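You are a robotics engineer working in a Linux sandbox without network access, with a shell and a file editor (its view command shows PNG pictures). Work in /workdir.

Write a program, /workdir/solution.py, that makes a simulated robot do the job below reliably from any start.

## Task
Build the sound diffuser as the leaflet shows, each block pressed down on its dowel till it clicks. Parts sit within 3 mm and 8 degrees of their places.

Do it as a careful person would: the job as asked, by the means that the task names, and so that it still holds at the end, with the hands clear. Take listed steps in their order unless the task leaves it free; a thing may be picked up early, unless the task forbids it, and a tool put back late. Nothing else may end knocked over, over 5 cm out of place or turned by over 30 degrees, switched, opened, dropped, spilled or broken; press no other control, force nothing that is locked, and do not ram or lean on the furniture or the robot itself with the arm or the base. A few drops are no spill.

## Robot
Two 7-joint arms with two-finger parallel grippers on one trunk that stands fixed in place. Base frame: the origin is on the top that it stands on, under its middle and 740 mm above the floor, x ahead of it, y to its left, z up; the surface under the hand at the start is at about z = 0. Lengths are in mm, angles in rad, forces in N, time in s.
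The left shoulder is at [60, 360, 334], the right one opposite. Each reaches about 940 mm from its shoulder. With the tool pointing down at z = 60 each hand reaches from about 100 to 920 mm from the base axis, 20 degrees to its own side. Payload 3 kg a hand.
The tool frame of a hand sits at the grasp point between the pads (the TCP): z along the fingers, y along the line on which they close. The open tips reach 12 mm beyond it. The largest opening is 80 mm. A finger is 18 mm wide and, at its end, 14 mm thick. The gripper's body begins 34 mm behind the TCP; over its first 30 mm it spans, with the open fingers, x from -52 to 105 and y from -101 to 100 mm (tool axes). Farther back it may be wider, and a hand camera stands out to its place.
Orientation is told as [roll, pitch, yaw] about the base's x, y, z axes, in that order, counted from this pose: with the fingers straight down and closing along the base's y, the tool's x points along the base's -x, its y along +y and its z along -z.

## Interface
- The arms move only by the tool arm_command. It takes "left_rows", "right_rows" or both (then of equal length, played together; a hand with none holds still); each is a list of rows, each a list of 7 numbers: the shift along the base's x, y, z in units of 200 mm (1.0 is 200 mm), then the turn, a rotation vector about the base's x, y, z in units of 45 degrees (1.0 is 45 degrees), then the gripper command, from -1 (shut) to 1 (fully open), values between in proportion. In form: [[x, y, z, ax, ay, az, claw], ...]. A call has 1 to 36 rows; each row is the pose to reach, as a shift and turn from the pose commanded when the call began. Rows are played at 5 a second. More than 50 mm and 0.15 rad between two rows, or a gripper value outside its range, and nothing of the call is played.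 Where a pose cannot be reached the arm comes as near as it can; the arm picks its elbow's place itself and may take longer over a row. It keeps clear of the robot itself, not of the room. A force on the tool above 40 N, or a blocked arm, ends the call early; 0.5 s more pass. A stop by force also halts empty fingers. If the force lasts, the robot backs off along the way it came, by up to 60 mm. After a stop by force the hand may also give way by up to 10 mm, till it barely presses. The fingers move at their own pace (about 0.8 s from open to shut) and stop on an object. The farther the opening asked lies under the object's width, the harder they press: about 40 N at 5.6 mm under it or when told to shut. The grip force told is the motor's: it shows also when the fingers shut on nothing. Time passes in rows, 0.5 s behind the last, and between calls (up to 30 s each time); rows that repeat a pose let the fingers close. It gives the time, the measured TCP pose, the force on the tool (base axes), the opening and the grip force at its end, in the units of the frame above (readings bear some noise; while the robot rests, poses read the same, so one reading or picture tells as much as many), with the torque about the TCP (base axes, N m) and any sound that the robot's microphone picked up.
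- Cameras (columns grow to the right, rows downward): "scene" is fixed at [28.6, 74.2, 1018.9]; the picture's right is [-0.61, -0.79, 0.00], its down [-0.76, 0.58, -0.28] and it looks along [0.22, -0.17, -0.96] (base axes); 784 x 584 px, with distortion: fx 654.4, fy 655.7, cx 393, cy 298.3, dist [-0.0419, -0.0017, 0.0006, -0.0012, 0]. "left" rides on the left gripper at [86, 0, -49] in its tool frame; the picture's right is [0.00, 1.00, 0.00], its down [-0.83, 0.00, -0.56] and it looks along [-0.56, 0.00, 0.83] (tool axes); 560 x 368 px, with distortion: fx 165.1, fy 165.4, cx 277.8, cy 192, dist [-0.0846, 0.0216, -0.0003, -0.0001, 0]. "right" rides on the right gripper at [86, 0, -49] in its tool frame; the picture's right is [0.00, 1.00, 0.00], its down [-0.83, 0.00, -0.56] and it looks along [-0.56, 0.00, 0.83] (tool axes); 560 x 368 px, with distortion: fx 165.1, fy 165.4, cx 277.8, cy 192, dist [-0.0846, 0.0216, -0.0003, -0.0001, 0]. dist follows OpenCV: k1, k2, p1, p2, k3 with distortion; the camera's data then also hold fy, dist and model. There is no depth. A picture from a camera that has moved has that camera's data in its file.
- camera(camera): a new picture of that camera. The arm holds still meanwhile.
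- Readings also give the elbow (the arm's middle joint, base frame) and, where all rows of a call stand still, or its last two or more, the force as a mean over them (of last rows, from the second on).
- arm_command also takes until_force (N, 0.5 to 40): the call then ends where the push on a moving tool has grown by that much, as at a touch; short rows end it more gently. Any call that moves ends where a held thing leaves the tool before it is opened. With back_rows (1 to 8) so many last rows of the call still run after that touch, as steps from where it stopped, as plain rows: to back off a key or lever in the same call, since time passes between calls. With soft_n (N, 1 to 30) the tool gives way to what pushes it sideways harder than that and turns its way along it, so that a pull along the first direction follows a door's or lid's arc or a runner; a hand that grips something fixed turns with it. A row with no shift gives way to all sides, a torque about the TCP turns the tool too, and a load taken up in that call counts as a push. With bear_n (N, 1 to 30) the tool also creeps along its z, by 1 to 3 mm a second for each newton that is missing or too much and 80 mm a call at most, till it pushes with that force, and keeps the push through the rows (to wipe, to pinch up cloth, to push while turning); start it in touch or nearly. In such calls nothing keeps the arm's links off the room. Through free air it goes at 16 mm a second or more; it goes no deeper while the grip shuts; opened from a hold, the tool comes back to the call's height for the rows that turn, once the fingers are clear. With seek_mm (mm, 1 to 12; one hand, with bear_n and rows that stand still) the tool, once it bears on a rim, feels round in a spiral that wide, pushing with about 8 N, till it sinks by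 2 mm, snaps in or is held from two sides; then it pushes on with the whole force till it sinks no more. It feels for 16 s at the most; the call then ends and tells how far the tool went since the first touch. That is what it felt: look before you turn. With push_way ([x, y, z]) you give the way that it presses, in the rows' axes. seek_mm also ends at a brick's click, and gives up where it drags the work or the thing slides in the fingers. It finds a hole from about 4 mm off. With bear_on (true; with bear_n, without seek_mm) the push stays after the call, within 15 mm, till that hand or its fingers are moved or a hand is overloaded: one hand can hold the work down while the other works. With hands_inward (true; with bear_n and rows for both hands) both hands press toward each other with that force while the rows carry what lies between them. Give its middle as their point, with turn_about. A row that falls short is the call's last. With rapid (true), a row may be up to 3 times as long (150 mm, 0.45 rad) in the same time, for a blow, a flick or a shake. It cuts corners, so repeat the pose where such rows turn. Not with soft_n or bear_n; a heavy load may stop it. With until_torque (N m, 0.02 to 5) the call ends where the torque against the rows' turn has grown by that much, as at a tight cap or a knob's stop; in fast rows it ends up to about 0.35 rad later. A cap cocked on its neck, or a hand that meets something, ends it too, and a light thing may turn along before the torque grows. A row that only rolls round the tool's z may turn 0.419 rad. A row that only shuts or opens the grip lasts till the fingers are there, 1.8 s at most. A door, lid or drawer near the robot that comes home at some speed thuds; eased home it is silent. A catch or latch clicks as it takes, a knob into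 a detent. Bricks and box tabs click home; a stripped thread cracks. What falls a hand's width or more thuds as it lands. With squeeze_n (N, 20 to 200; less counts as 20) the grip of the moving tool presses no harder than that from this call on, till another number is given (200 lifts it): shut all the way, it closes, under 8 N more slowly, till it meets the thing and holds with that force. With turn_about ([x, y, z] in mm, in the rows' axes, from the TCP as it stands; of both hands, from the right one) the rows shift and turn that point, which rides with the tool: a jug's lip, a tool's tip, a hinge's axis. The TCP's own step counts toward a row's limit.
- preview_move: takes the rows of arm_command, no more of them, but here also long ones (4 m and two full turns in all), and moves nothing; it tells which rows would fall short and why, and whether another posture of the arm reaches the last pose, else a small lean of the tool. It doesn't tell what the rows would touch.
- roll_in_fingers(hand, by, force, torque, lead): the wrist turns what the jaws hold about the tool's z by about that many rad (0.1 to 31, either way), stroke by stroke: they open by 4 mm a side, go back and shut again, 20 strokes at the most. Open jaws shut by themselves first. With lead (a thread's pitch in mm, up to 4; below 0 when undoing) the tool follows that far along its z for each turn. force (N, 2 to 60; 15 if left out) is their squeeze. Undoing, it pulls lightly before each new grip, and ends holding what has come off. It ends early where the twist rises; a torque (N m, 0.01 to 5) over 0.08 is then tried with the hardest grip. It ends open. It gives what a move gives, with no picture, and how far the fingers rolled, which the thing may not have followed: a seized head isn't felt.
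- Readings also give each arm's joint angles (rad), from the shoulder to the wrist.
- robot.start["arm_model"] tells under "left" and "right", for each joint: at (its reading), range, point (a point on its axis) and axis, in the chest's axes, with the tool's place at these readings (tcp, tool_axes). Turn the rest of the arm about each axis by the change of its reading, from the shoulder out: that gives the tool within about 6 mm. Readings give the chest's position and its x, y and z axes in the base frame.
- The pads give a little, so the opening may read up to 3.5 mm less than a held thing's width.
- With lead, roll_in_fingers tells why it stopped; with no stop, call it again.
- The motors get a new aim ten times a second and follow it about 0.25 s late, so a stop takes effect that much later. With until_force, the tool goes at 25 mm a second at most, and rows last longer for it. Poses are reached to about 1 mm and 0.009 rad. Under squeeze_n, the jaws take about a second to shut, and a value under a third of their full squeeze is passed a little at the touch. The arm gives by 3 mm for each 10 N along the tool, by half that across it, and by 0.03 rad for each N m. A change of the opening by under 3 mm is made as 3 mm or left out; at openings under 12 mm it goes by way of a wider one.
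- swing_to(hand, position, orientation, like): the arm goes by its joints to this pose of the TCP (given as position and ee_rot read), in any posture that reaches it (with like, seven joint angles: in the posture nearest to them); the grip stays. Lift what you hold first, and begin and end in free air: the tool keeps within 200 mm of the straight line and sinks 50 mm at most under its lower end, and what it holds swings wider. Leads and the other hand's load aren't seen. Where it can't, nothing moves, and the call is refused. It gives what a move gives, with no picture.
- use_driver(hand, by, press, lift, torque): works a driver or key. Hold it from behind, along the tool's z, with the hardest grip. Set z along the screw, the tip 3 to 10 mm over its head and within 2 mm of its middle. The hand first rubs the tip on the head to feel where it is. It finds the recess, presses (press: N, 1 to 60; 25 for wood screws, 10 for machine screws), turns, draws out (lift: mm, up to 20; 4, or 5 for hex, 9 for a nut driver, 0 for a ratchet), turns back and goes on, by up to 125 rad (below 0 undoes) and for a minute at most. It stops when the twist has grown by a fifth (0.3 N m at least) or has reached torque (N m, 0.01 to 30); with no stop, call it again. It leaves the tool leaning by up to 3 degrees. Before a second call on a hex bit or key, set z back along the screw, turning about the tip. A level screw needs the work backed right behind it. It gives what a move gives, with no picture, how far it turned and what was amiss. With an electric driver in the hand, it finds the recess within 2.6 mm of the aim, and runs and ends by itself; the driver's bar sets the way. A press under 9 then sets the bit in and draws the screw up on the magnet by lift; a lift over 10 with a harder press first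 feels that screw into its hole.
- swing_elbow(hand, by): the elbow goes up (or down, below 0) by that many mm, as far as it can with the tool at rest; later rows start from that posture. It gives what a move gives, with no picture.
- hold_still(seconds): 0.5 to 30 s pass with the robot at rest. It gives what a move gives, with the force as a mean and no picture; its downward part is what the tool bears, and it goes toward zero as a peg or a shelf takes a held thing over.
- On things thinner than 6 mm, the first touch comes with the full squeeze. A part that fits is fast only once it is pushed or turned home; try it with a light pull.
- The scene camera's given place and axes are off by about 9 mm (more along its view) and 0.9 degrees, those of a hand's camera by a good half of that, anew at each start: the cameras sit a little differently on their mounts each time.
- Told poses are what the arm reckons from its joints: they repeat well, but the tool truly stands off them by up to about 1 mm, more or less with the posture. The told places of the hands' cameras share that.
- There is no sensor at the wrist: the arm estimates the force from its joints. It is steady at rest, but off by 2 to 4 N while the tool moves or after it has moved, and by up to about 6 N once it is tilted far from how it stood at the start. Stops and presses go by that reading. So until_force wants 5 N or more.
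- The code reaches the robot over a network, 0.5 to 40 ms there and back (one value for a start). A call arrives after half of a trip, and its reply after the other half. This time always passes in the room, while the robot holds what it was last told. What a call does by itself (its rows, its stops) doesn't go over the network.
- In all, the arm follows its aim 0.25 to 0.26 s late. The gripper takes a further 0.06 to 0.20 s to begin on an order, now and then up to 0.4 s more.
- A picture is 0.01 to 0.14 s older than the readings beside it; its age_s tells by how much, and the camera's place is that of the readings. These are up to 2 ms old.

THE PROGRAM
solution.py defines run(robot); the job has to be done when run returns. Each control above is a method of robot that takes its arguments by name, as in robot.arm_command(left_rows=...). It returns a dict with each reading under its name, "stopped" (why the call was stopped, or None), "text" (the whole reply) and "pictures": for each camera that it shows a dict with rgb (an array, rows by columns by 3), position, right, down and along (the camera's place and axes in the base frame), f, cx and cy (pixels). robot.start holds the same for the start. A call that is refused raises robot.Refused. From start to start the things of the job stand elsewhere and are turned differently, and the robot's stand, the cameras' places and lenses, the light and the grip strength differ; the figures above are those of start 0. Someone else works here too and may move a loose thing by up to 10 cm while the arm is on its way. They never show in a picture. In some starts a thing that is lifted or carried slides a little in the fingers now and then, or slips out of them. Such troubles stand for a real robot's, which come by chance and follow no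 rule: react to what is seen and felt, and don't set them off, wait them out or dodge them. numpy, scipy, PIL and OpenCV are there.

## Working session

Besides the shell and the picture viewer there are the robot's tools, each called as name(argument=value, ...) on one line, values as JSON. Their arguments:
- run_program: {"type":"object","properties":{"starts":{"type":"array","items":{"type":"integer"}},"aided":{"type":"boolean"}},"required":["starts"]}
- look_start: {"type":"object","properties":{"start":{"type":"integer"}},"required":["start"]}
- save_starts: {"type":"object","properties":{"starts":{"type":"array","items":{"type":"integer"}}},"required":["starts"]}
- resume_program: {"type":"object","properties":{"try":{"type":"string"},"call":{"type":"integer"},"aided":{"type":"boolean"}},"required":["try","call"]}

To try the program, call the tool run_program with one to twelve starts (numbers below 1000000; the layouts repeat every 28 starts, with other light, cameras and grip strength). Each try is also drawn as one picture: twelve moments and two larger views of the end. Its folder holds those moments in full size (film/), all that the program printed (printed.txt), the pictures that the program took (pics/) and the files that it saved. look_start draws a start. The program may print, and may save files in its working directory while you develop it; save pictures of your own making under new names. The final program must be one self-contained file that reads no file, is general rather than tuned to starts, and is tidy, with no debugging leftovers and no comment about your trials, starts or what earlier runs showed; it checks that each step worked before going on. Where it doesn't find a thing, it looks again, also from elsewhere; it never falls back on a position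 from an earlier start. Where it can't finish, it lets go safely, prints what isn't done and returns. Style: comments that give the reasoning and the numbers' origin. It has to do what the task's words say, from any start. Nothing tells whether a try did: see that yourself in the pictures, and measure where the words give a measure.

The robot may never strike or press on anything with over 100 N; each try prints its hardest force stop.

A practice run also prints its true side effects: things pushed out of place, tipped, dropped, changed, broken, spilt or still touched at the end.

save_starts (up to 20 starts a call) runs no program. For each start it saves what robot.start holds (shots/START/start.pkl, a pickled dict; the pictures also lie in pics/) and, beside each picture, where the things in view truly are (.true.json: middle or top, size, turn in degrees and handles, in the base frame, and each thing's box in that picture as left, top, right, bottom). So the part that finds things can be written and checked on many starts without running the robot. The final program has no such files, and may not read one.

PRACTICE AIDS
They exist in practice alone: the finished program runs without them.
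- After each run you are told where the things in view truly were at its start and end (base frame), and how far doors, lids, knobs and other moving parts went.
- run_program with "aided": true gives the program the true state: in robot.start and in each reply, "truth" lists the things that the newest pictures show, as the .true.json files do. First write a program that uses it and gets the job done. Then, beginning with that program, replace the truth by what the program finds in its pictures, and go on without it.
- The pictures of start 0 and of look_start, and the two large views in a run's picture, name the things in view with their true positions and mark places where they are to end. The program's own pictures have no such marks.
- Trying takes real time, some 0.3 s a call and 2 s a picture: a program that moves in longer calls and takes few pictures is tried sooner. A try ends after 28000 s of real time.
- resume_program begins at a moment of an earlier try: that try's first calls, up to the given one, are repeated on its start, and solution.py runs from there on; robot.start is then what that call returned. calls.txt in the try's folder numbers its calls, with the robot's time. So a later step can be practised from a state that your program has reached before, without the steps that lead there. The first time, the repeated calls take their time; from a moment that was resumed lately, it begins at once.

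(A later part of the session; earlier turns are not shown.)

run_program(starts=[40,42,43,44,45,46,48,51,52,54,55,36], aided=true)

```text
start 40: the program ran to its end; ended at 1194 s after 691 calls; force stops 4, the hardest at 40 N; side effects: none; picture: runs/022_start40/film.png
truly, at the start (base frame, mm): diffuser backboard middle [278.0, -51.0, 17.0], turned -91.0 degrees; pale wooden block middle [224.0, 277.0, 17.0], turned -90.0 degrees; pale wooden block middle [210.0, -250.0, 17.0], turned -87.0 degrees; pale wooden block middle [133.0, 218.0, 13.0], turned 108.0 degrees; pale wooden block middle [210.0, -325.0, 17.0], turned -88.0 degrees; honey wooden block middle [210.0, -400.0, 29.0], turned -89.0 degrees; honey wooden block middle [104.0, 109.0, 19.0], turned -82.0 degrees; honey wooden block middle [285.0, -250.0, 29.0], turned -86.0 degrees; honey wooden block middle [299.0, 277.0, 29.0], turned -92.0 degrees; honey wooden block middle [299.0, 202.0, 29.0], turned -92.0 degrees; red wooden block middle [285.0, -325.0, 42.0], turned -86.0 degrees; red wooden block middle [299.0, 127.0, 42.0], turned -94.0 degrees; red wooden block middle [285.0, -400.0, 42.0], turned -89.0 degrees; red wooden block middle [360.0, -250.0, 42.0], turned -88.0 degrees; dark wooden block middle [374.0, 276.0, 54.0], turned -94.0 degrees; dark wooden block middle [360.0, -325.0, 54.0], turned -87.0 degrees
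truly, at the end (base frame, mm): diffuser backboard middle [275.0, -41.0, 17.0], turned -91.0 degrees; pale wooden block middle [264.0, 37.0, 33.0], turned 179.0 degrees; pale wooden block middle [301.0, -119.0, 33.0], turned -91.0 degrees; pale wooden block middle [224.0, -40.0, 33.0], turned 89.0 degrees; pale wooden block middle [341.0, -42.0, 33.0], turned -1.0 degrees; honey wooden block middle [302.0, -41.0, 45.0], turned -91.0 degrees; honey wooden block middle [340.0, -120.0, 45.0], turned -91.0 degrees; honey wooden block middle [223.0, -79.0, 45.0], turned -91.0 degrees; honey wooden block middle [342.0, 36.0, 45.0], turned -1.0 degrees; honey wooden block middle [225.0, -1.0, 45.0], turned -91.0 degrees; red wooden block middle [340.0, -81.0, 58.0], turned -1.0 degrees; red wooden block middle [303.0, 37.0, 58.0], turned -91.0 degrees; red wooden block middle [264.0, -2.0, 58.0], turned -1.0 degrees; red wooden block middle [262.0, -119.0, 58.0], turned -1.0 degrees; dark wooden block middle [225.0, 38.0, 70.0], turned -91.0 degrees; dark wooden block middle [301.0, -80.0, 70.0], turned 179.0 degrees
a honey block is no longer where it was; looking again
Done: every block has clicked onto its dowel.

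start 42: the program ran to its end; ended at 1296 s after 764 calls; force stops 2, the hardest at 40 N; side effects: none; picture: runs/022_start42/film.png
truly, at the start (base frame, mm): diffuser backboard middle [251.0, -60.0, 17.0], turned -93.0 degrees; pale wooden block middle [216.0, 136.0, 17.0], turned 141.0 degrees; pale wooden block middle [210.0, -250.0, 17.0], turned -87.0 degrees; pale wooden block middle [210.0, -325.0, 17.0], turned -88.0 degrees; honey wooden block middle [210.0, -400.0, 29.0], turned -89.0 degrees; honey wooden block middle [197.0, 205.0, 23.0], turned -3.0 degrees; honey wooden block middle [285.0, -250.0, 29.0], turned -86.0 degrees; honey wooden block middle [285.0, 270.0, 29.0], turned -92.0 degrees; honey wooden block middle [285.0, 195.0, 29.0], turned -92.0 degrees; red wooden block middle [285.0, -325.0, 42.0], turned -86.0 degrees; red wooden block middle [285.0, 120.0, 42.0], turned -93.0 degrees; red wooden block middle [285.0, -400.0, 42.0], turned -89.0 degrees; red wooden block middle [360.0, -250.0, 42.0], turned -88.0 degrees; dark wooden block middle [360.0, 270.0, 54.0], turned -94.0 degrees; dark wooden block middle [360.0, -325.0, 54.0], turned -87.0 degrees; dark wooden block middle [360.0, 195.0, 54.0], turned -90.0 degrees
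truly, at the end (base frame, mm): diffuser backboard middle [248.0, -59.0, 17.0], turned -91.0 degrees; pale wooden block middle [238.0, 19.0, 33.0], turned 179.0 degrees; pale wooden block middle [274.0, -138.0, 33.0], turned -91.0 degrees; pale wooden block middle [197.0, -58.0, 33.0], turned 179.0 degrees; pale wooden block middle [314.0, -60.0, 33.0], turned -1.0 degrees; honey wooden block middle [197.0, -97.0, 45.0], turned -91.0 degrees; honey wooden block middle [198.0, -19.0, 45.0], turned -1.0 degrees; honey wooden block middle [316.0, 18.0, 45.0], turned 89.0 degrees; honey wooden block middle [275.0, -60.0, 45.0], turned -91.0 degrees; honey wooden block middle [313.0, -138.0, 45.0], turned -91.0 degrees; red wooden block middle [237.0, -20.0, 58.0], turned -1.0 degrees; red wooden block middle [277.0, 18.0, 58.0], turned -91.0 degrees; red wooden block middle [235.0, -137.0, 58.0], turned -1.0 degrees; red wooden block middle [314.0, -99.0, 58.0], turned -91.0 degrees; dark wooden block middle [199.0, 19.0, 71.0], turned -91.0 degrees; dark wooden block middle [275.0, -99.0, 70.0], turned -91.0 degrees
a block slipped out of the fingers; looking again
a honey block is no longer where it was; looking again
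a block slipped out of the fingers; looking again
Done: every block has clicked onto its dowel.

start 43: the program ran to its end; ended at 1630 s after 903 calls; force stops 3, the hardest at 45 N; side effects: none; picture: runs/022_start43/film.png
truly, at the start (base frame, mm): diffuser backboard middle [274.0, -65.0, 17.0], turned -90.0 degrees; pale wooden block middle [216.0, 213.0, 17.0], turned -73.0 degrees; pale wooden block middle [210.0, -250.0, 17.0], turned -87.0 degrees; pale wooden block middle [131.0, 167.0, 13.0], turned -171.0 degrees; pale wooden block middle [210.0, -325.0, 17.0], turned -88.0 degrees; honey wooden block middle [210.0, -400.0, 29.0], turned -89.0 degrees; honey wooden block middle [107.0, 85.0, 19.0], turned -127.0 degrees; honey wooden block middle [285.0, -250.0, 29.0], turned -86.0 degrees; honey wooden block middle [269.0, 268.0, 29.0], turned -80.0 degrees; honey wooden block middle [285.0, 195.0, 29.0], turned -80.0 degrees; red wooden block middle [285.0, -325.0, 42.0], turned -86.0 degrees; red wooden block middle [301.0, 122.0, 42.0], turned -81.0 degrees; red wooden block middle [285.0, -400.0, 42.0], turned -89.0 degrees; red wooden block middle [360.0, -250.0, 42.0], turned -88.0 degrees; dark wooden block middle [343.0, 284.0, 54.0], turned -82.0 degrees; dark wooden block middle [360.0, -325.0, 54.0], turned -87.0 degrees
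truly, at the end (base frame, mm): diffuser backboard middle [273.0, -70.0, 17.0], turned -88.0 degrees; pale wooden block middle [258.0, 7.0, 33.0], turned -179.0 degrees; pale wooden block middle [302.0, -148.0, 33.0], turned -88.0 degrees; pale wooden block middle [222.0, -72.0, 33.0], turned -178.0 degrees; pale wooden block middle [339.0, -69.0, 33.0], turned 1.0 degrees; honey wooden block middle [300.0, -70.0, 45.0], turned 92.0 degrees; honey wooden block middle [223.0, -111.0, 45.0], turned 1.0 degrees; honey wooden block middle [341.0, -147.0, 45.0], turned -89.0 degrees; honey wooden block middle [336.0, 9.0, 45.0], turned 2.0 degrees; honey wooden block middle [221.0, -33.0, 45.0], turned -88.0 degrees; red wooden block middle [297.0, 8.0, 58.0], turned -179.0 degrees; red wooden block middle [260.0, -32.0, 58.0], turned -88.0 degrees; red wooden block middle [263.0, -149.0, 58.0], turned 1.0 degrees; red wooden block middle [340.0, -108.0, 58.0], turned -89.0 degrees; dark wooden block middle [224.0, -150.0, 70.0], turned -88.0 degrees; dark wooden block middle [261.0, -71.0, 70.0], turned -89.0 degrees
a pale block is no longer where it was; looking again
a block slipped out of the fingers; looking again
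a block slipped out of the fingers; looking again
a block slipped out of the fingers; looking again
Done: every block has clicked onto its dowel.

start 44: the program ran to its end; ended at 1475 s after 752 calls; force stops 0; side effects: none; picture: runs/022_start44/film.png
truly, at the start (base frame, mm): diffuser backboard middle [251.0, -52.0, 17.0], turned -92.0 degrees; pale wooden block middle [210.0, 270.0, 17.0], turned -90.0 degrees; pale wooden block middle [210.0, -250.0, 17.0], turned -87.0 degrees; pale wooden block middle [129.0, 212.0, 13.0], turned 179.0 degrees; pale wooden block middle [210.0, -325.0, 17.0], turned -88.0 degrees; honey wooden block middle [210.0, -400.0, 29.0], turned -89.0 degrees; honey wooden block middle [61.0, 103.0, 19.0], turned -23.0 degrees; honey wooden block middle [285.0, -250.0, 29.0], turned -86.0 degrees; honey wooden block middle [285.0, 270.0, 29.0], turned -92.0 degrees; honey wooden block middle [285.0, 195.0, 29.0], turned -92.0 degrees; red wooden block middle [285.0, -325.0, 42.0], turned -86.0 degrees; red wooden block middle [285.0, 120.0, 42.0], turned -93.0 degrees; red wooden block middle [285.0, -400.0, 42.0], turned -89.0 degrees; red wooden block middle [360.0, -250.0, 42.0], turned -88.0 degrees; dark wooden block middle [360.0, 270.0, 54.0], turned -94.0 degrees; dark wooden block middle [360.0, -325.0, 54.0], turned -87.0 degrees
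truly, at the end (base frame, mm): diffuser backboard middle [248.0, -52.0, 17.0], turned -91.0 degrees; pale wooden block middle [197.0, -50.0, 33.0], turned -92.0 degrees; pale wooden block middle [273.0, -130.0, 33.0], turned -92.0 degrees; pale wooden block middle [238.0, 27.0, 33.0], turned 179.0 degrees; pale wooden block middle [314.0, -53.0, 33.0], turned -2.0 degrees; honey wooden block middle [275.0, -52.0, 45.0], turned -91.0 degrees; honey wooden block middle [196.0, -89.0, 45.0], turned -2.0 degrees; honey wooden block middle [312.0, -131.0, 45.0], turned -92.0 degrees; honey wooden block middle [198.0, -11.0, 45.0], turned -91.0 degrees; honey wooden block middle [316.0, 25.0, 45.0], turned -91.0 degrees; red wooden block middle [237.0, -12.0, 58.0], turned -2.0 degrees; red wooden block middle [277.0, 26.0, 58.0], turned -91.0 degrees; red wooden block middle [234.0, -129.0, 58.0], turned -92.0 degrees; red wooden block middle [313.0, -92.0, 58.0], turned -92.0 degrees; dark wooden block middle [199.0, 28.0, 70.0], turned -92.0 degrees; dark wooden block middle [274.0, -91.0, 70.0], turned -92.0 degrees
a block slipped out of the fingers; looking again
a honey block is no longer where it was; looking again
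a honey block is no longer where it was; looking again
a honey block had to be dragged into the open; looking again
Done: every block has clicked onto its dowel.

start 45: the program ran to its end; ended at 1207 s after 697 calls; force stops 1, the hardest at 40 N; side effects: none; picture: runs/022_start45/film.png
truly, at the start (base frame, mm): diffuser backboard middle [267.0, -58.0, 17.0], turned -91.0 degrees; pale wooden block middle [225.0, 175.0, 17.0], turned -180.0 degrees; pale wooden block middle [210.0, -250.0, 17.0], turned -87.0 degrees; pale wooden block middle [130.0, 237.0, 13.0], turned 157.0 degrees; pale wooden block middle [210.0, -325.0, 17.0], turned -88.0 degrees; honey wooden block middle [210.0, -400.0, 29.0], turned -89.0 degrees; honey wooden block middle [117.0, 136.0, 19.0], turned 65.0 degrees; honey wooden block middle [285.0, -250.0, 29.0], turned -86.0 degrees; honey wooden block middle [285.0, 270.0, 29.0], turned -92.0 degrees; honey wooden block middle [285.0, 195.0, 29.0], turned -92.0 degrees; red wooden block middle [285.0, -325.0, 42.0], turned -86.0 degrees; red wooden block middle [285.0, 120.0, 42.0], turned -93.0 degrees; red wooden block middle [285.0, -400.0, 42.0], turned -89.0 degrees; red wooden block middle [360.0, -250.0, 42.0], turned -88.0 degrees; dark wooden block middle [360.0, 270.0, 54.0], turned -94.0 degrees; dark wooden block middle [360.0, -325.0, 54.0], turned -87.0 degrees
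truly, at the end (base frame, mm): diffuser backboard middle [263.0, -52.0, 17.0], turned -91.0 degrees; pale wooden block middle [252.0, 26.0, 33.0], turned -91.0 degrees; pale wooden block middle [289.0, -131.0, 33.0], turned -91.0 degrees; pale wooden block middle [212.0, -52.0, 33.0], turned 180.0 degrees; pale wooden block middle [329.0, -53.0, 33.0], turned -91.0 degrees; honey wooden block middle [212.0, -91.0, 45.0], turned 0.0 degrees; honey wooden block middle [212.0, -13.0, 45.0], turned 179.0 degrees; honey wooden block middle [328.0, -131.0, 45.0], turned -91.0 degrees; honey wooden block middle [330.0, 25.0, 45.0], turned 0.0 degrees; honey wooden block middle [290.0, -53.0, 45.0], turned -90.0 degrees; red wooden block middle [329.0, -92.0, 58.0], turned -1.0 degrees; red wooden block middle [251.0, -13.0, 58.0], turned -91.0 degrees; red wooden block middle [250.0, -130.0, 58.0], turned -1.0 degrees; red wooden block middle [291.0, 25.0, 58.0], turned -91.0 degrees; dark wooden block middle [213.0, 26.0, 70.0], turned -91.0 degrees; dark wooden block middle [290.0, -92.0, 70.0], turned -90.0 degrees
the hand met something on its way down to a pale block; looking again
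Done: every block has clicked onto its dowel.

start 46: the program ran to its end; ended at 1272 s after 630 calls; force stops 1, the hardest at 40 N; side effects: none; picture: runs/022_start46/film.png
truly, at the start (base frame, mm): diffuser backboard middle [263.0, -57.0, 17.0], turned -90.0 degrees; pale wooden block middle [210.0, 270.0, 17.0], turned -90.0 degrees; pale wooden block middle [210.0, -250.0, 17.0], turned -87.0 degrees; pale wooden block middle [193.0, 178.0, 17.0], turned 177.0 degrees; pale wooden block middle [210.0, -325.0, 17.0], turned -88.0 degrees; honey wooden block middle [210.0, -400.0, 29.0], turned -89.0 degrees; honey wooden block middle [115.0, 136.0, 19.0], turned -91.0 degrees; honey wooden block middle [285.0, -250.0, 29.0], turned -86.0 degrees; honey wooden block middle [285.0, 270.0, 29.0], turned -92.0 degrees; honey wooden block middle [285.0, 195.0, 29.0], turned -92.0 degrees; red wooden block middle [285.0, -325.0, 42.0], turned -86.0 degrees; red wooden block middle [285.0, 120.0, 42.0], turned -93.0 degrees; red wooden block middle [285.0, -400.0, 42.0], turned -89.0 degrees; red wooden block middle [360.0, -250.0, 42.0], turned -88.0 degrees; dark wooden block middle [360.0, 270.0, 54.0], turned -94.0 degrees; dark wooden block middle [360.0, -325.0, 54.0], turned -87.0 degrees
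truly, at the end (base frame, mm): diffuser backboard middle [259.0, -53.0, 17.0], turned -89.0 degrees; pale wooden block middle [208.0, -53.0, 33.0], turned -90.0 degrees; pale wooden block middle [287.0, -130.0, 33.0], turned -89.0 degrees; pale wooden block middle [246.0, 25.0, 33.0], turned 91.0 degrees; pale wooden block middle [325.0, -52.0, 33.0], turned 1.0 degrees; honey wooden block middle [208.0, -92.0, 45.0], turned 91.0 degrees; honey wooden block middle [324.0, 26.0, 45.0], turned 0.0 degrees; honey wooden block middle [326.0, -130.0, 45.0], turned -89.0 degrees; honey wooden block middle [207.0, -14.0, 45.0], turned -89.0 degrees; honey wooden block middle [286.0, -52.0, 45.0], turned -89.0 degrees; red wooden block middle [246.0, -14.0, 58.0], turned 1.0 degrees; red wooden block middle [285.0, 26.0, 58.0], turned -89.0 degrees; red wooden block middle [248.0, -131.0, 58.0], turned 1.0 degrees; red wooden block middle [325.0, -91.0, 58.0], turned -89.0 degrees; dark wooden block middle [207.0, 25.0, 70.0], turned -89.0 degrees; dark wooden block middle [286.0, -91.0, 70.0], turned -89.0 degrees
Done: every block has clicked onto its dowel.

start 48: the program ran to its end; ended at 1115 s after 667 calls; force stops 3, the hardest at 40 N; side effects: none; picture: runs/022_start48/film.png
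truly, at the start (base frame, mm): diffuser backboard middle [278.0, -68.0, 17.0], turned -95.0 degrees; pale wooden block middle [140.0, 232.0, 13.0], turned 95.0 degrees; pale wooden block middle [210.0, -250.0, 17.0], turned -87.0 degrees; pale wooden block middle [141.0, 155.0, 13.0], turned -82.0 degrees; pale wooden block middle [210.0, -325.0, 17.0], turned -88.0 degrees; honey wooden block middle [210.0, -400.0, 29.0], turned -89.0 degrees; honey wooden block middle [201.0, 178.0, 23.0], turned -2.0 degrees; honey wooden block middle [285.0, -250.0, 29.0], turned -86.0 degrees; honey wooden block middle [285.0, 270.0, 29.0], turned -92.0 degrees; honey wooden block middle [285.0, 195.0, 29.0], turned -92.0 degrees; red wooden block middle [285.0, -325.0, 42.0], turned -86.0 degrees; red wooden block middle [285.0, 120.0, 42.0], turned -93.0 degrees; red wooden block middle [285.0, -400.0, 42.0], turned -89.0 degrees; red wooden block middle [360.0, -250.0, 42.0], turned -88.0 degrees; dark wooden block middle [360.0, 270.0, 54.0], turned -94.0 degrees; dark wooden block middle [360.0, -325.0, 54.0], turned -87.0 degrees
truly, at the end (base frame, mm): diffuser backboard middle [273.0, -68.0, 17.0], turned -95.0 degrees; pale wooden block middle [339.0, -74.0, 33.0], turned 85.0 degrees; pale wooden block middle [292.0, -148.0, 33.0], turned -95.0 degrees; pale wooden block middle [222.0, -63.0, 33.0], turned -95.0 degrees; pale wooden block middle [268.0, 11.0, 33.0], turned -5.0 degrees; honey wooden block middle [300.0, -71.0, 45.0], turned -96.0 degrees; honey wooden block middle [331.0, -152.0, 45.0], turned -96.0 degrees; honey wooden block middle [218.0, -102.0, 45.0], turned -95.0 degrees; honey wooden block middle [346.0, 3.0, 45.0], turned -6.0 degrees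; honey wooden block middle [226.0, -25.0, 45.0], turned -6.0 degrees; red wooden block middle [265.0, -28.0, 58.0], turned -6.0 degrees; red wooden block middle [307.0, 7.0, 58.0], turned -96.0 degrees; red wooden block middle [254.0, -145.0, 58.0], turned -6.0 degrees; red wooden block middle [335.0, -113.0, 58.0], turned -95.0 degrees; dark wooden block middle [230.0, 14.0, 71.0], turned -96.0 degrees; dark wooden block middle [296.0, -110.0, 70.0], turned -95.0 degrees
a block slipped out of the fingers; looking again
Done: every block has clicked onto its dowel.

start 51: the program ran to its end; ended at 2112 s after 1060 calls; force stops 1, the hardest at 40 N; side effects: none; picture: runs/022_start51/film.png
truly, at the start (base frame, mm): diffuser backboard middle [263.0, -52.0, 17.0], turned -91.0 degrees; pale wooden block middle [224.0, 213.0, 17.0], turned 114.0 degrees; pale wooden block middle [210.0, -250.0, 17.0], turned -87.0 degrees; pale wooden block middle [122.0, 151.0, 13.0], turned -173.0 degrees; pale wooden block middle [210.0, -325.0, 17.0], turned -88.0 degrees; honey wooden block middle [210.0, -400.0, 29.0], turned -89.0 degrees; honey wooden block middle [64.0, 93.0, 19.0], turned -94.0 degrees; honey wooden block middle [285.0, -250.0, 29.0], turned -86.0 degrees; honey wooden block middle [285.0, 270.0, 29.0], turned -92.0 degrees; honey wooden block middle [285.0, 195.0, 29.0], turned -92.0 degrees; red wooden block middle [285.0, -325.0, 42.0], turned -86.0 degrees; red wooden block middle [285.0, 120.0, 42.0], turned -93.0 degrees; red wooden block middle [285.0, -400.0, 42.0], turned -89.0 degrees; red wooden block middle [360.0, -250.0, 42.0], turned -88.0 degrees; dark wooden block middle [360.0, 270.0, 54.0], turned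 -94.0 degrees; dark wooden block middle [360.0, -325.0, 54.0], turned -87.0 degrees
truly, at the end (base frame, mm): diffuser backboard middle [238.0, -249.0, 26.0], turned -53.0 degrees; pale wooden block middle [197.0, -280.0, 43.0], turned 127.0 degrees; pale wooden block middle [306.0, -295.0, 43.0], turned -53.0 degrees; pale wooden block middle [181.0, -195.0, 43.0], turned -142.0 degrees; pale wooden block middle [290.0, -209.0, 43.0], turned -53.0 degrees; honey wooden block middle [259.0, -233.0, 55.0], turned 127.0 degrees; honey wooden block middle [337.0, -271.0, 55.0], turned -52.0 degrees; honey wooden block middle [221.0, -311.0, 55.0], turned -52.0 degrees; honey wooden block middle [173.0, -249.0, 55.0], turned 38.0 degrees; honey wooden block middle [243.0, -147.0, 55.0], turned 38.0 degrees; red wooden block middle [212.0, -171.0, 68.0], turned 37.0 degrees; red wooden block middle [204.0, -226.0, 68.0], turned -143.0 degrees; red wooden block middle [275.0, -319.0, 68.0], turned 38.0 degrees; red wooden block middle [314.0, -240.0, 68.0], turned -52.0 degrees; dark wooden block middle [296.0, 206.0, 54.0], turned -60.0 degrees; dark wooden block middle [283.0, -264.0, 80.0], turned -52.0 degrees
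the board is no longer where it was; looking again
a block slipped out of the fingers; looking again
the board is no longer where it was; looking again
the board is no longer where it was; looking again
the board is no longer where it was; looking again
the board is no longer where it was; looking again
the board is no longer where it was; looking again
the board is no longer where it was; looking again
the board is no longer where it was; looking again
the board is no longer where it was; looking again
the board is no longer where it was; looking again
the board is no longer where it was; looking again
Stopping: the dark blocks could not all be put on.
Not done: honey block in row 1, column 1, dark block in row 1, column 2, pale block in row 1, column 3, red block in row 1, column 4, honey block in row 1, column 5, red block in row 2, column 1, honey block in row 2, column 3, dark block in row 2, column 4, pale block in row 2, column 5, pale block in row 3, column 1, red block in row 3, column 2, dark block in row 3, column 3, red block in row 3, column 5, dark block in row 4, column 1, honey block in row 4, column 2, pale block in row 4, column 3, honey block in row 4, column 4, dark block in row 4, column 5

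start 52: the program ran to its end; ended at 1137 s after 654 calls; force stops 1, the hardest at 40 N; side effects: none; picture: runs/022_start52/film.png
truly, at the start (base frame, mm): diffuser backboard middle [268.0, -72.0, 17.0], turned -91.0 degrees; pale wooden block middle [54.0, 138.0, 13.0], turned 121.0 degrees; pale wooden block middle [210.0, -250.0, 17.0], turned -87.0 degrees; pale wooden block middle [198.0, 275.0, 17.0], turned 114.0 degrees; pale wooden block middle [210.0, -325.0, 17.0], turned -88.0 degrees; honey wooden block middle [210.0, -400.0, 29.0], turned -89.0 degrees; honey wooden block middle [130.0, 118.0, 19.0], turned 73.0 degrees; honey wooden block middle [285.0, -250.0, 29.0], turned -86.0 degrees; honey wooden block middle [285.0, 270.0, 29.0], turned -92.0 degrees; honey wooden block middle [285.0, 195.0, 29.0], turned -92.0 degrees; red wooden block middle [285.0, -325.0, 42.0], turned -86.0 degrees; red wooden block middle [285.0, 120.0, 42.0], turned -93.0 degrees; red wooden block middle [285.0, -400.0, 42.0], turned -89.0 degrees; red wooden block middle [360.0, -250.0, 42.0], turned -88.0 degrees; dark wooden block middle [360.0, 270.0, 54.0], turned -94.0 degrees; dark wooden block middle [360.0, -325.0, 54.0], turned -87.0 degrees
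truly, at the end (base frame, mm): diffuser backboard middle [266.0, -71.0, 17.0], turned -91.0 degrees; pale wooden block middle [256.0, 7.0, 33.0], turned 89.0 degrees; pale wooden block middle [292.0, -149.0, 33.0], turned -91.0 degrees; pale wooden block middle [332.0, -72.0, 33.0], turned 89.0 degrees; pale wooden block middle [215.0, -70.0, 33.0], turned -1.0 degrees; honey wooden block middle [216.0, -31.0, 45.0], turned 89.0 degrees; honey wooden block middle [215.0, -109.0, 45.0], turned -1.0 degrees; honey wooden block middle [331.0, -150.0, 45.0], turned -91.0 degrees; honey wooden block middle [334.0, 6.0, 45.0], turned -1.0 degrees; honey wooden block middle [293.0, -71.0, 45.0], turned -91.0 degrees; red wooden block middle [255.0, -32.0, 58.0], turned -1.0 degrees; red wooden block middle [295.0, 7.0, 58.0], turned -91.0 degrees; red wooden block middle [253.0, -149.0, 58.0], turned -1.0 degrees; red wooden block middle [332.0, -111.0, 58.0], turned -91.0 degrees; dark wooden block middle [217.0, 8.0, 70.0], turned -91.0 degrees; dark wooden block middle [293.0, -110.0, 70.0], turned -91.0 degrees
a honey block is no longer where it was; looking again
Done: every block has clicked onto its dowel.

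start 54: the program ran to its end; ended at 1095 s after 632 calls; force stops 1, the hardest at 40 N; side effects: none; picture: runs/022_start54/film.png
truly, at the start (base frame, mm): diffuser backboard middle [259.0, -76.0, 17.0], turned -87.0 degrees; pale wooden block middle [211.0, 241.0, 17.0], turned -67.0 degrees; pale wooden block middle [210.0, -250.0, 17.0], turned -87.0 degrees; pale wooden block middle [210.0, -325.0, 17.0], turned -88.0 degrees; honey wooden block middle [210.0, -400.0, 29.0], turned -89.0 degrees; honey wooden block middle [210.0, 120.0, 29.0], turned -94.0 degrees; honey wooden block middle [285.0, -250.0, 29.0], turned -86.0 degrees; honey wooden block middle [285.0, 270.0, 29.0], turned -92.0 degrees; honey wooden block middle [285.0, 195.0, 29.0], turned -92.0 degrees; red wooden block middle [285.0, -325.0, 42.0], turned -86.0 degrees; red wooden block middle [285.0, 120.0, 42.0], turned -93.0 degrees; red wooden block middle [285.0, -400.0, 42.0], turned -89.0 degrees; red wooden block middle [360.0, -250.0, 42.0], turned -88.0 degrees; dark wooden block middle [360.0, 270.0, 54.0], turned -94.0 degrees; dark wooden block middle [360.0, -325.0, 54.0], turned -87.0 degrees; dark wooden block middle [360.0, 195.0, 54.0], turned -90.0 degrees
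truly, at the end (base frame, mm): diffuser backboard middle [259.0, -73.0, 17.0], turned -87.0 degrees; pale wooden block middle [325.0, -70.0, 33.0], turned -87.0 degrees; pale wooden block middle [289.0, -150.0, 33.0], turned -87.0 degrees; pale wooden block middle [243.0, 4.0, 33.0], turned -177.0 degrees; pale wooden block middle [208.0, -75.0, 33.0], turned -87.0 degrees; honey wooden block middle [209.0, -114.0, 45.0], turned 92.0 degrees; honey wooden block middle [321.0, 8.0, 45.0], turned -177.0 degrees; honey wooden block middle [328.0, -148.0, 45.0], turned -87.0 degrees; honey wooden block middle [206.0, -36.0, 45.0], turned -87.0 degrees; honey wooden block middle [286.0, -72.0, 45.0], turned -177.0 degrees; red wooden block middle [250.0, -151.0, 58.0], turned 3.0 degrees; red wooden block middle [282.0, 6.0, 58.0], turned -88.0 degrees; red wooden block middle [245.0, -35.0, 58.0], turned 92.0 degrees; red wooden block middle [326.0, -109.0, 58.0], turned -88.0 degrees; dark wooden block middle [204.0, 3.0, 70.0], turned -87.0 degrees; dark wooden block middle [287.0, -111.0, 70.0], turned -87.0 degrees
a block slipped out of the fingers; looking again
Done: every block has clicked onto its dowel.

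start 55: the program ran to its end; ended at 1199 s after 683 calls; force stops 2, the hardest at 40 N; side effects: none; picture: runs/022_start55/film.png
truly, at the start (base frame, mm): diffuser backboard middle [258.0, -75.0, 17.0], turned -86.0 degrees; pale wooden block middle [221.0, 127.0, 17.0], turned -7.0 degrees; pale wooden block middle [210.0, -250.0, 17.0], turned -87.0 degrees; pale wooden block middle [139.0, 172.0, 13.0], turned 50.0 degrees; pale wooden block middle [210.0, -325.0, 17.0], turned -88.0 degrees; honey wooden block middle [210.0, -400.0, 29.0], turned -89.0 degrees; honey wooden block middle [81.0, 100.0, 19.0], turned 126.0 degrees; honey wooden block middle [285.0, -250.0, 29.0], turned -86.0 degrees; honey wooden block middle [285.0, 270.0, 29.0], turned -92.0 degrees; honey wooden block middle [285.0, 195.0, 29.0], turned -92.0 degrees; red wooden block middle [285.0, -325.0, 42.0], turned -86.0 degrees; red wooden block middle [285.0, 120.0, 42.0], turned -93.0 degrees; red wooden block middle [285.0, -400.0, 42.0], turned -89.0 degrees; red wooden block middle [360.0, -250.0, 42.0], turned -88.0 degrees; dark wooden block middle [360.0, 270.0, 54.0], turned -94.0 degrees; dark wooden block middle [360.0, -325.0, 54.0], turned -87.0 degrees
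truly, at the end (base frame, mm): diffuser backboard middle [255.0, -76.0, 17.0], turned -86.0 degrees; pale wooden block middle [321.0, -71.0, 33.0], turned 94.0 degrees; pale wooden block middle [287.0, -152.0, 33.0], turned -86.0 degrees; pale wooden block middle [238.0, 1.0, 33.0], turned 4.0 degrees; pale wooden block middle [204.0, -79.0, 33.0], turned -86.0 degrees; honey wooden block middle [282.0, -74.0, 45.0], turned -86.0 degrees; honey wooden block middle [326.0, -149.0, 45.0], turned -86.0 degrees; honey wooden block middle [207.0, -118.0, 45.0], turned -86.0 degrees; honey wooden block middle [315.0, 7.0, 45.0], turned -85.0 degrees; honey wooden block middle [201.0, -40.0, 45.0], turned -86.0 degrees; red wooden block middle [240.0, -38.0, 58.0], turned -86.0 degrees; red wooden block middle [276.0, 4.0, 58.0], turned -176.0 degrees; red wooden block middle [248.0, -154.0, 58.0], turned -176.0 degrees; red wooden block middle [323.0, -110.0, 58.0], turned -86.0 degrees; dark wooden block middle [318.0, -32.0, 70.0], turned -86.0 degrees; dark wooden block middle [285.0, -113.0, 70.0], turned -86.0 degrees
a pale block moved between the fingers; looking again
Done: every block has clicked onto its dowel.

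start 36: the program ran to its end; ended at 1312 s after 713 calls; force stops 1, the hardest at 40 N; side effects: none; picture: runs/022_start36/film.png
truly, at the start (base frame, mm): diffuser backboard middle [245.0, -51.0, 17.0], turned -90.0 degrees; pale wooden block middle [210.0, 270.0, 17.0], turned -90.0 degrees; pale wooden block middle [210.0, -250.0, 17.0], turned -87.0 degrees; pale wooden block middle [210.0, -325.0, 17.0], turned -88.0 degrees; honey wooden block middle [210.0, -400.0, 29.0], turned -89.0 degrees; honey wooden block middle [216.0, 191.0, 23.0], turned -153.0 degrees; honey wooden block middle [285.0, -250.0, 29.0], turned -86.0 degrees; honey wooden block middle [285.0, 270.0, 29.0], turned -92.0 degrees; honey wooden block middle [285.0, 195.0, 29.0], turned -92.0 degrees; red wooden block middle [285.0, -325.0, 42.0], turned -86.0 degrees; red wooden block middle [285.0, 120.0, 42.0], turned -93.0 degrees; red wooden block middle [285.0, -400.0, 42.0], turned -89.0 degrees; red wooden block middle [360.0, -250.0, 42.0], turned -88.0 degrees; dark wooden block middle [360.0, 270.0, 54.0], turned -94.0 degrees; dark wooden block middle [360.0, -325.0, 54.0], turned -87.0 degrees; dark wooden block middle [360.0, 195.0, 54.0], turned -90.0 degrees
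truly, at the end (base frame, mm): diffuser backboard middle [243.0, -53.0, 17.0], turned -89.0 degrees; pale wooden block middle [229.0, 25.0, 33.0], turned -88.0 degrees; pale wooden block middle [272.0, -130.0, 33.0], turned -88.0 degrees; pale wooden block middle [192.0, -54.0, 33.0], turned 2.0 degrees; pale wooden block middle [309.0, -51.0, 33.0], turned 1.0 degrees; honey wooden block middle [193.0, -93.0, 45.0], turned 92.0 degrees; honey wooden block middle [191.0, -15.0, 45.0], turned -89.0 degrees; honey wooden block middle [311.0, -129.0, 45.0], turned -88.0 degrees; honey wooden block middle [307.0, 27.0, 45.0], turned -89.0 degrees; honey wooden block middle [270.0, -52.0, 45.0], turned -89.0 degrees; red wooden block middle [233.0, -131.0, 58.0], turned 2.0 degrees; red wooden block middle [268.0, 26.0, 58.0], turned -88.0 degrees; red wooden block middle [230.0, -14.0, 58.0], turned 92.0 degrees; red wooden block middle [310.0, -90.0, 58.0], turned -88.0 degrees; dark wooden block middle [190.0, 24.0, 70.0], turned -88.0 degrees; dark wooden block middle [271.0, -91.0, 70.0], turned -88.0 degrees
a block slipped out of the fingers; looking again
a honey block found no flat place to stand; looking again
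Done: every block has clicked onto its dowel.
```

```bash
cd /workdir; ls; ls runs | tail -20; ls runs/022_start51; wc -l src/*.py; cat runs/022_start51/printed.txt | tail -40
```

```text
data
dev
pics
runs
shots
solution.py
src
src_019
src_020
start0
tmp
020_start10
020_start22
020_start25
020_start6
020_start8
020_start9
021_start25
021_start6
022_start36
022_start40
022_start42
022_start43
022_start44
022_start45
022_start46
022_start48
022_start51
022_start52
022_start54
022_start55
calls.pkl
calls.txt
film
film.png
pics
pics.pkl
printed.txt
solution.py
trace.txt
   199 src/a_geometry.py
   580 src/b_vision.py
   142 src/c_arm.py
   321 src/d_plan.py
   104 src/debug.py
   521 src/e_job.py
     6 src/sub.py
  1873 total
the board is no longer where it was; looking again
a block slipped out of the fingers; looking again
the board is no longer where it was; looking again
the board is no longer where it was; looking again
the board is no longer where it was; looking again
the board is no longer where it was; looking again
the board is no longer where it was; looking again
the board is no longer where it was; looking again
the board is no longer where it was; looking again
the board is no longer where it was; looking again
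the board is no longer where it was; looking again
the board is no longer where it was; looking again
Stopping: the dark blocks could not all be put on.
Not done: honey block in row 1, column 1, dark block in row 1, column 2, pale block in row 1, column 3, red block in row 1, column 4, honey block in row 1, column 5, red block in row 2, column 1, honey block in row 2, column 3, dark block in row 2, column 4, pale block in row 2, column 5, pale block in row 3, column 1, red block in row 3, column 2, dark block in row 3, column 3, red block in row 3, column 5, dark block in row 4, column 1, honey block in row 4, column 2, pale block in row 4, column 3, honey block in row 4, column 4, dark block in row 4, column 5
```

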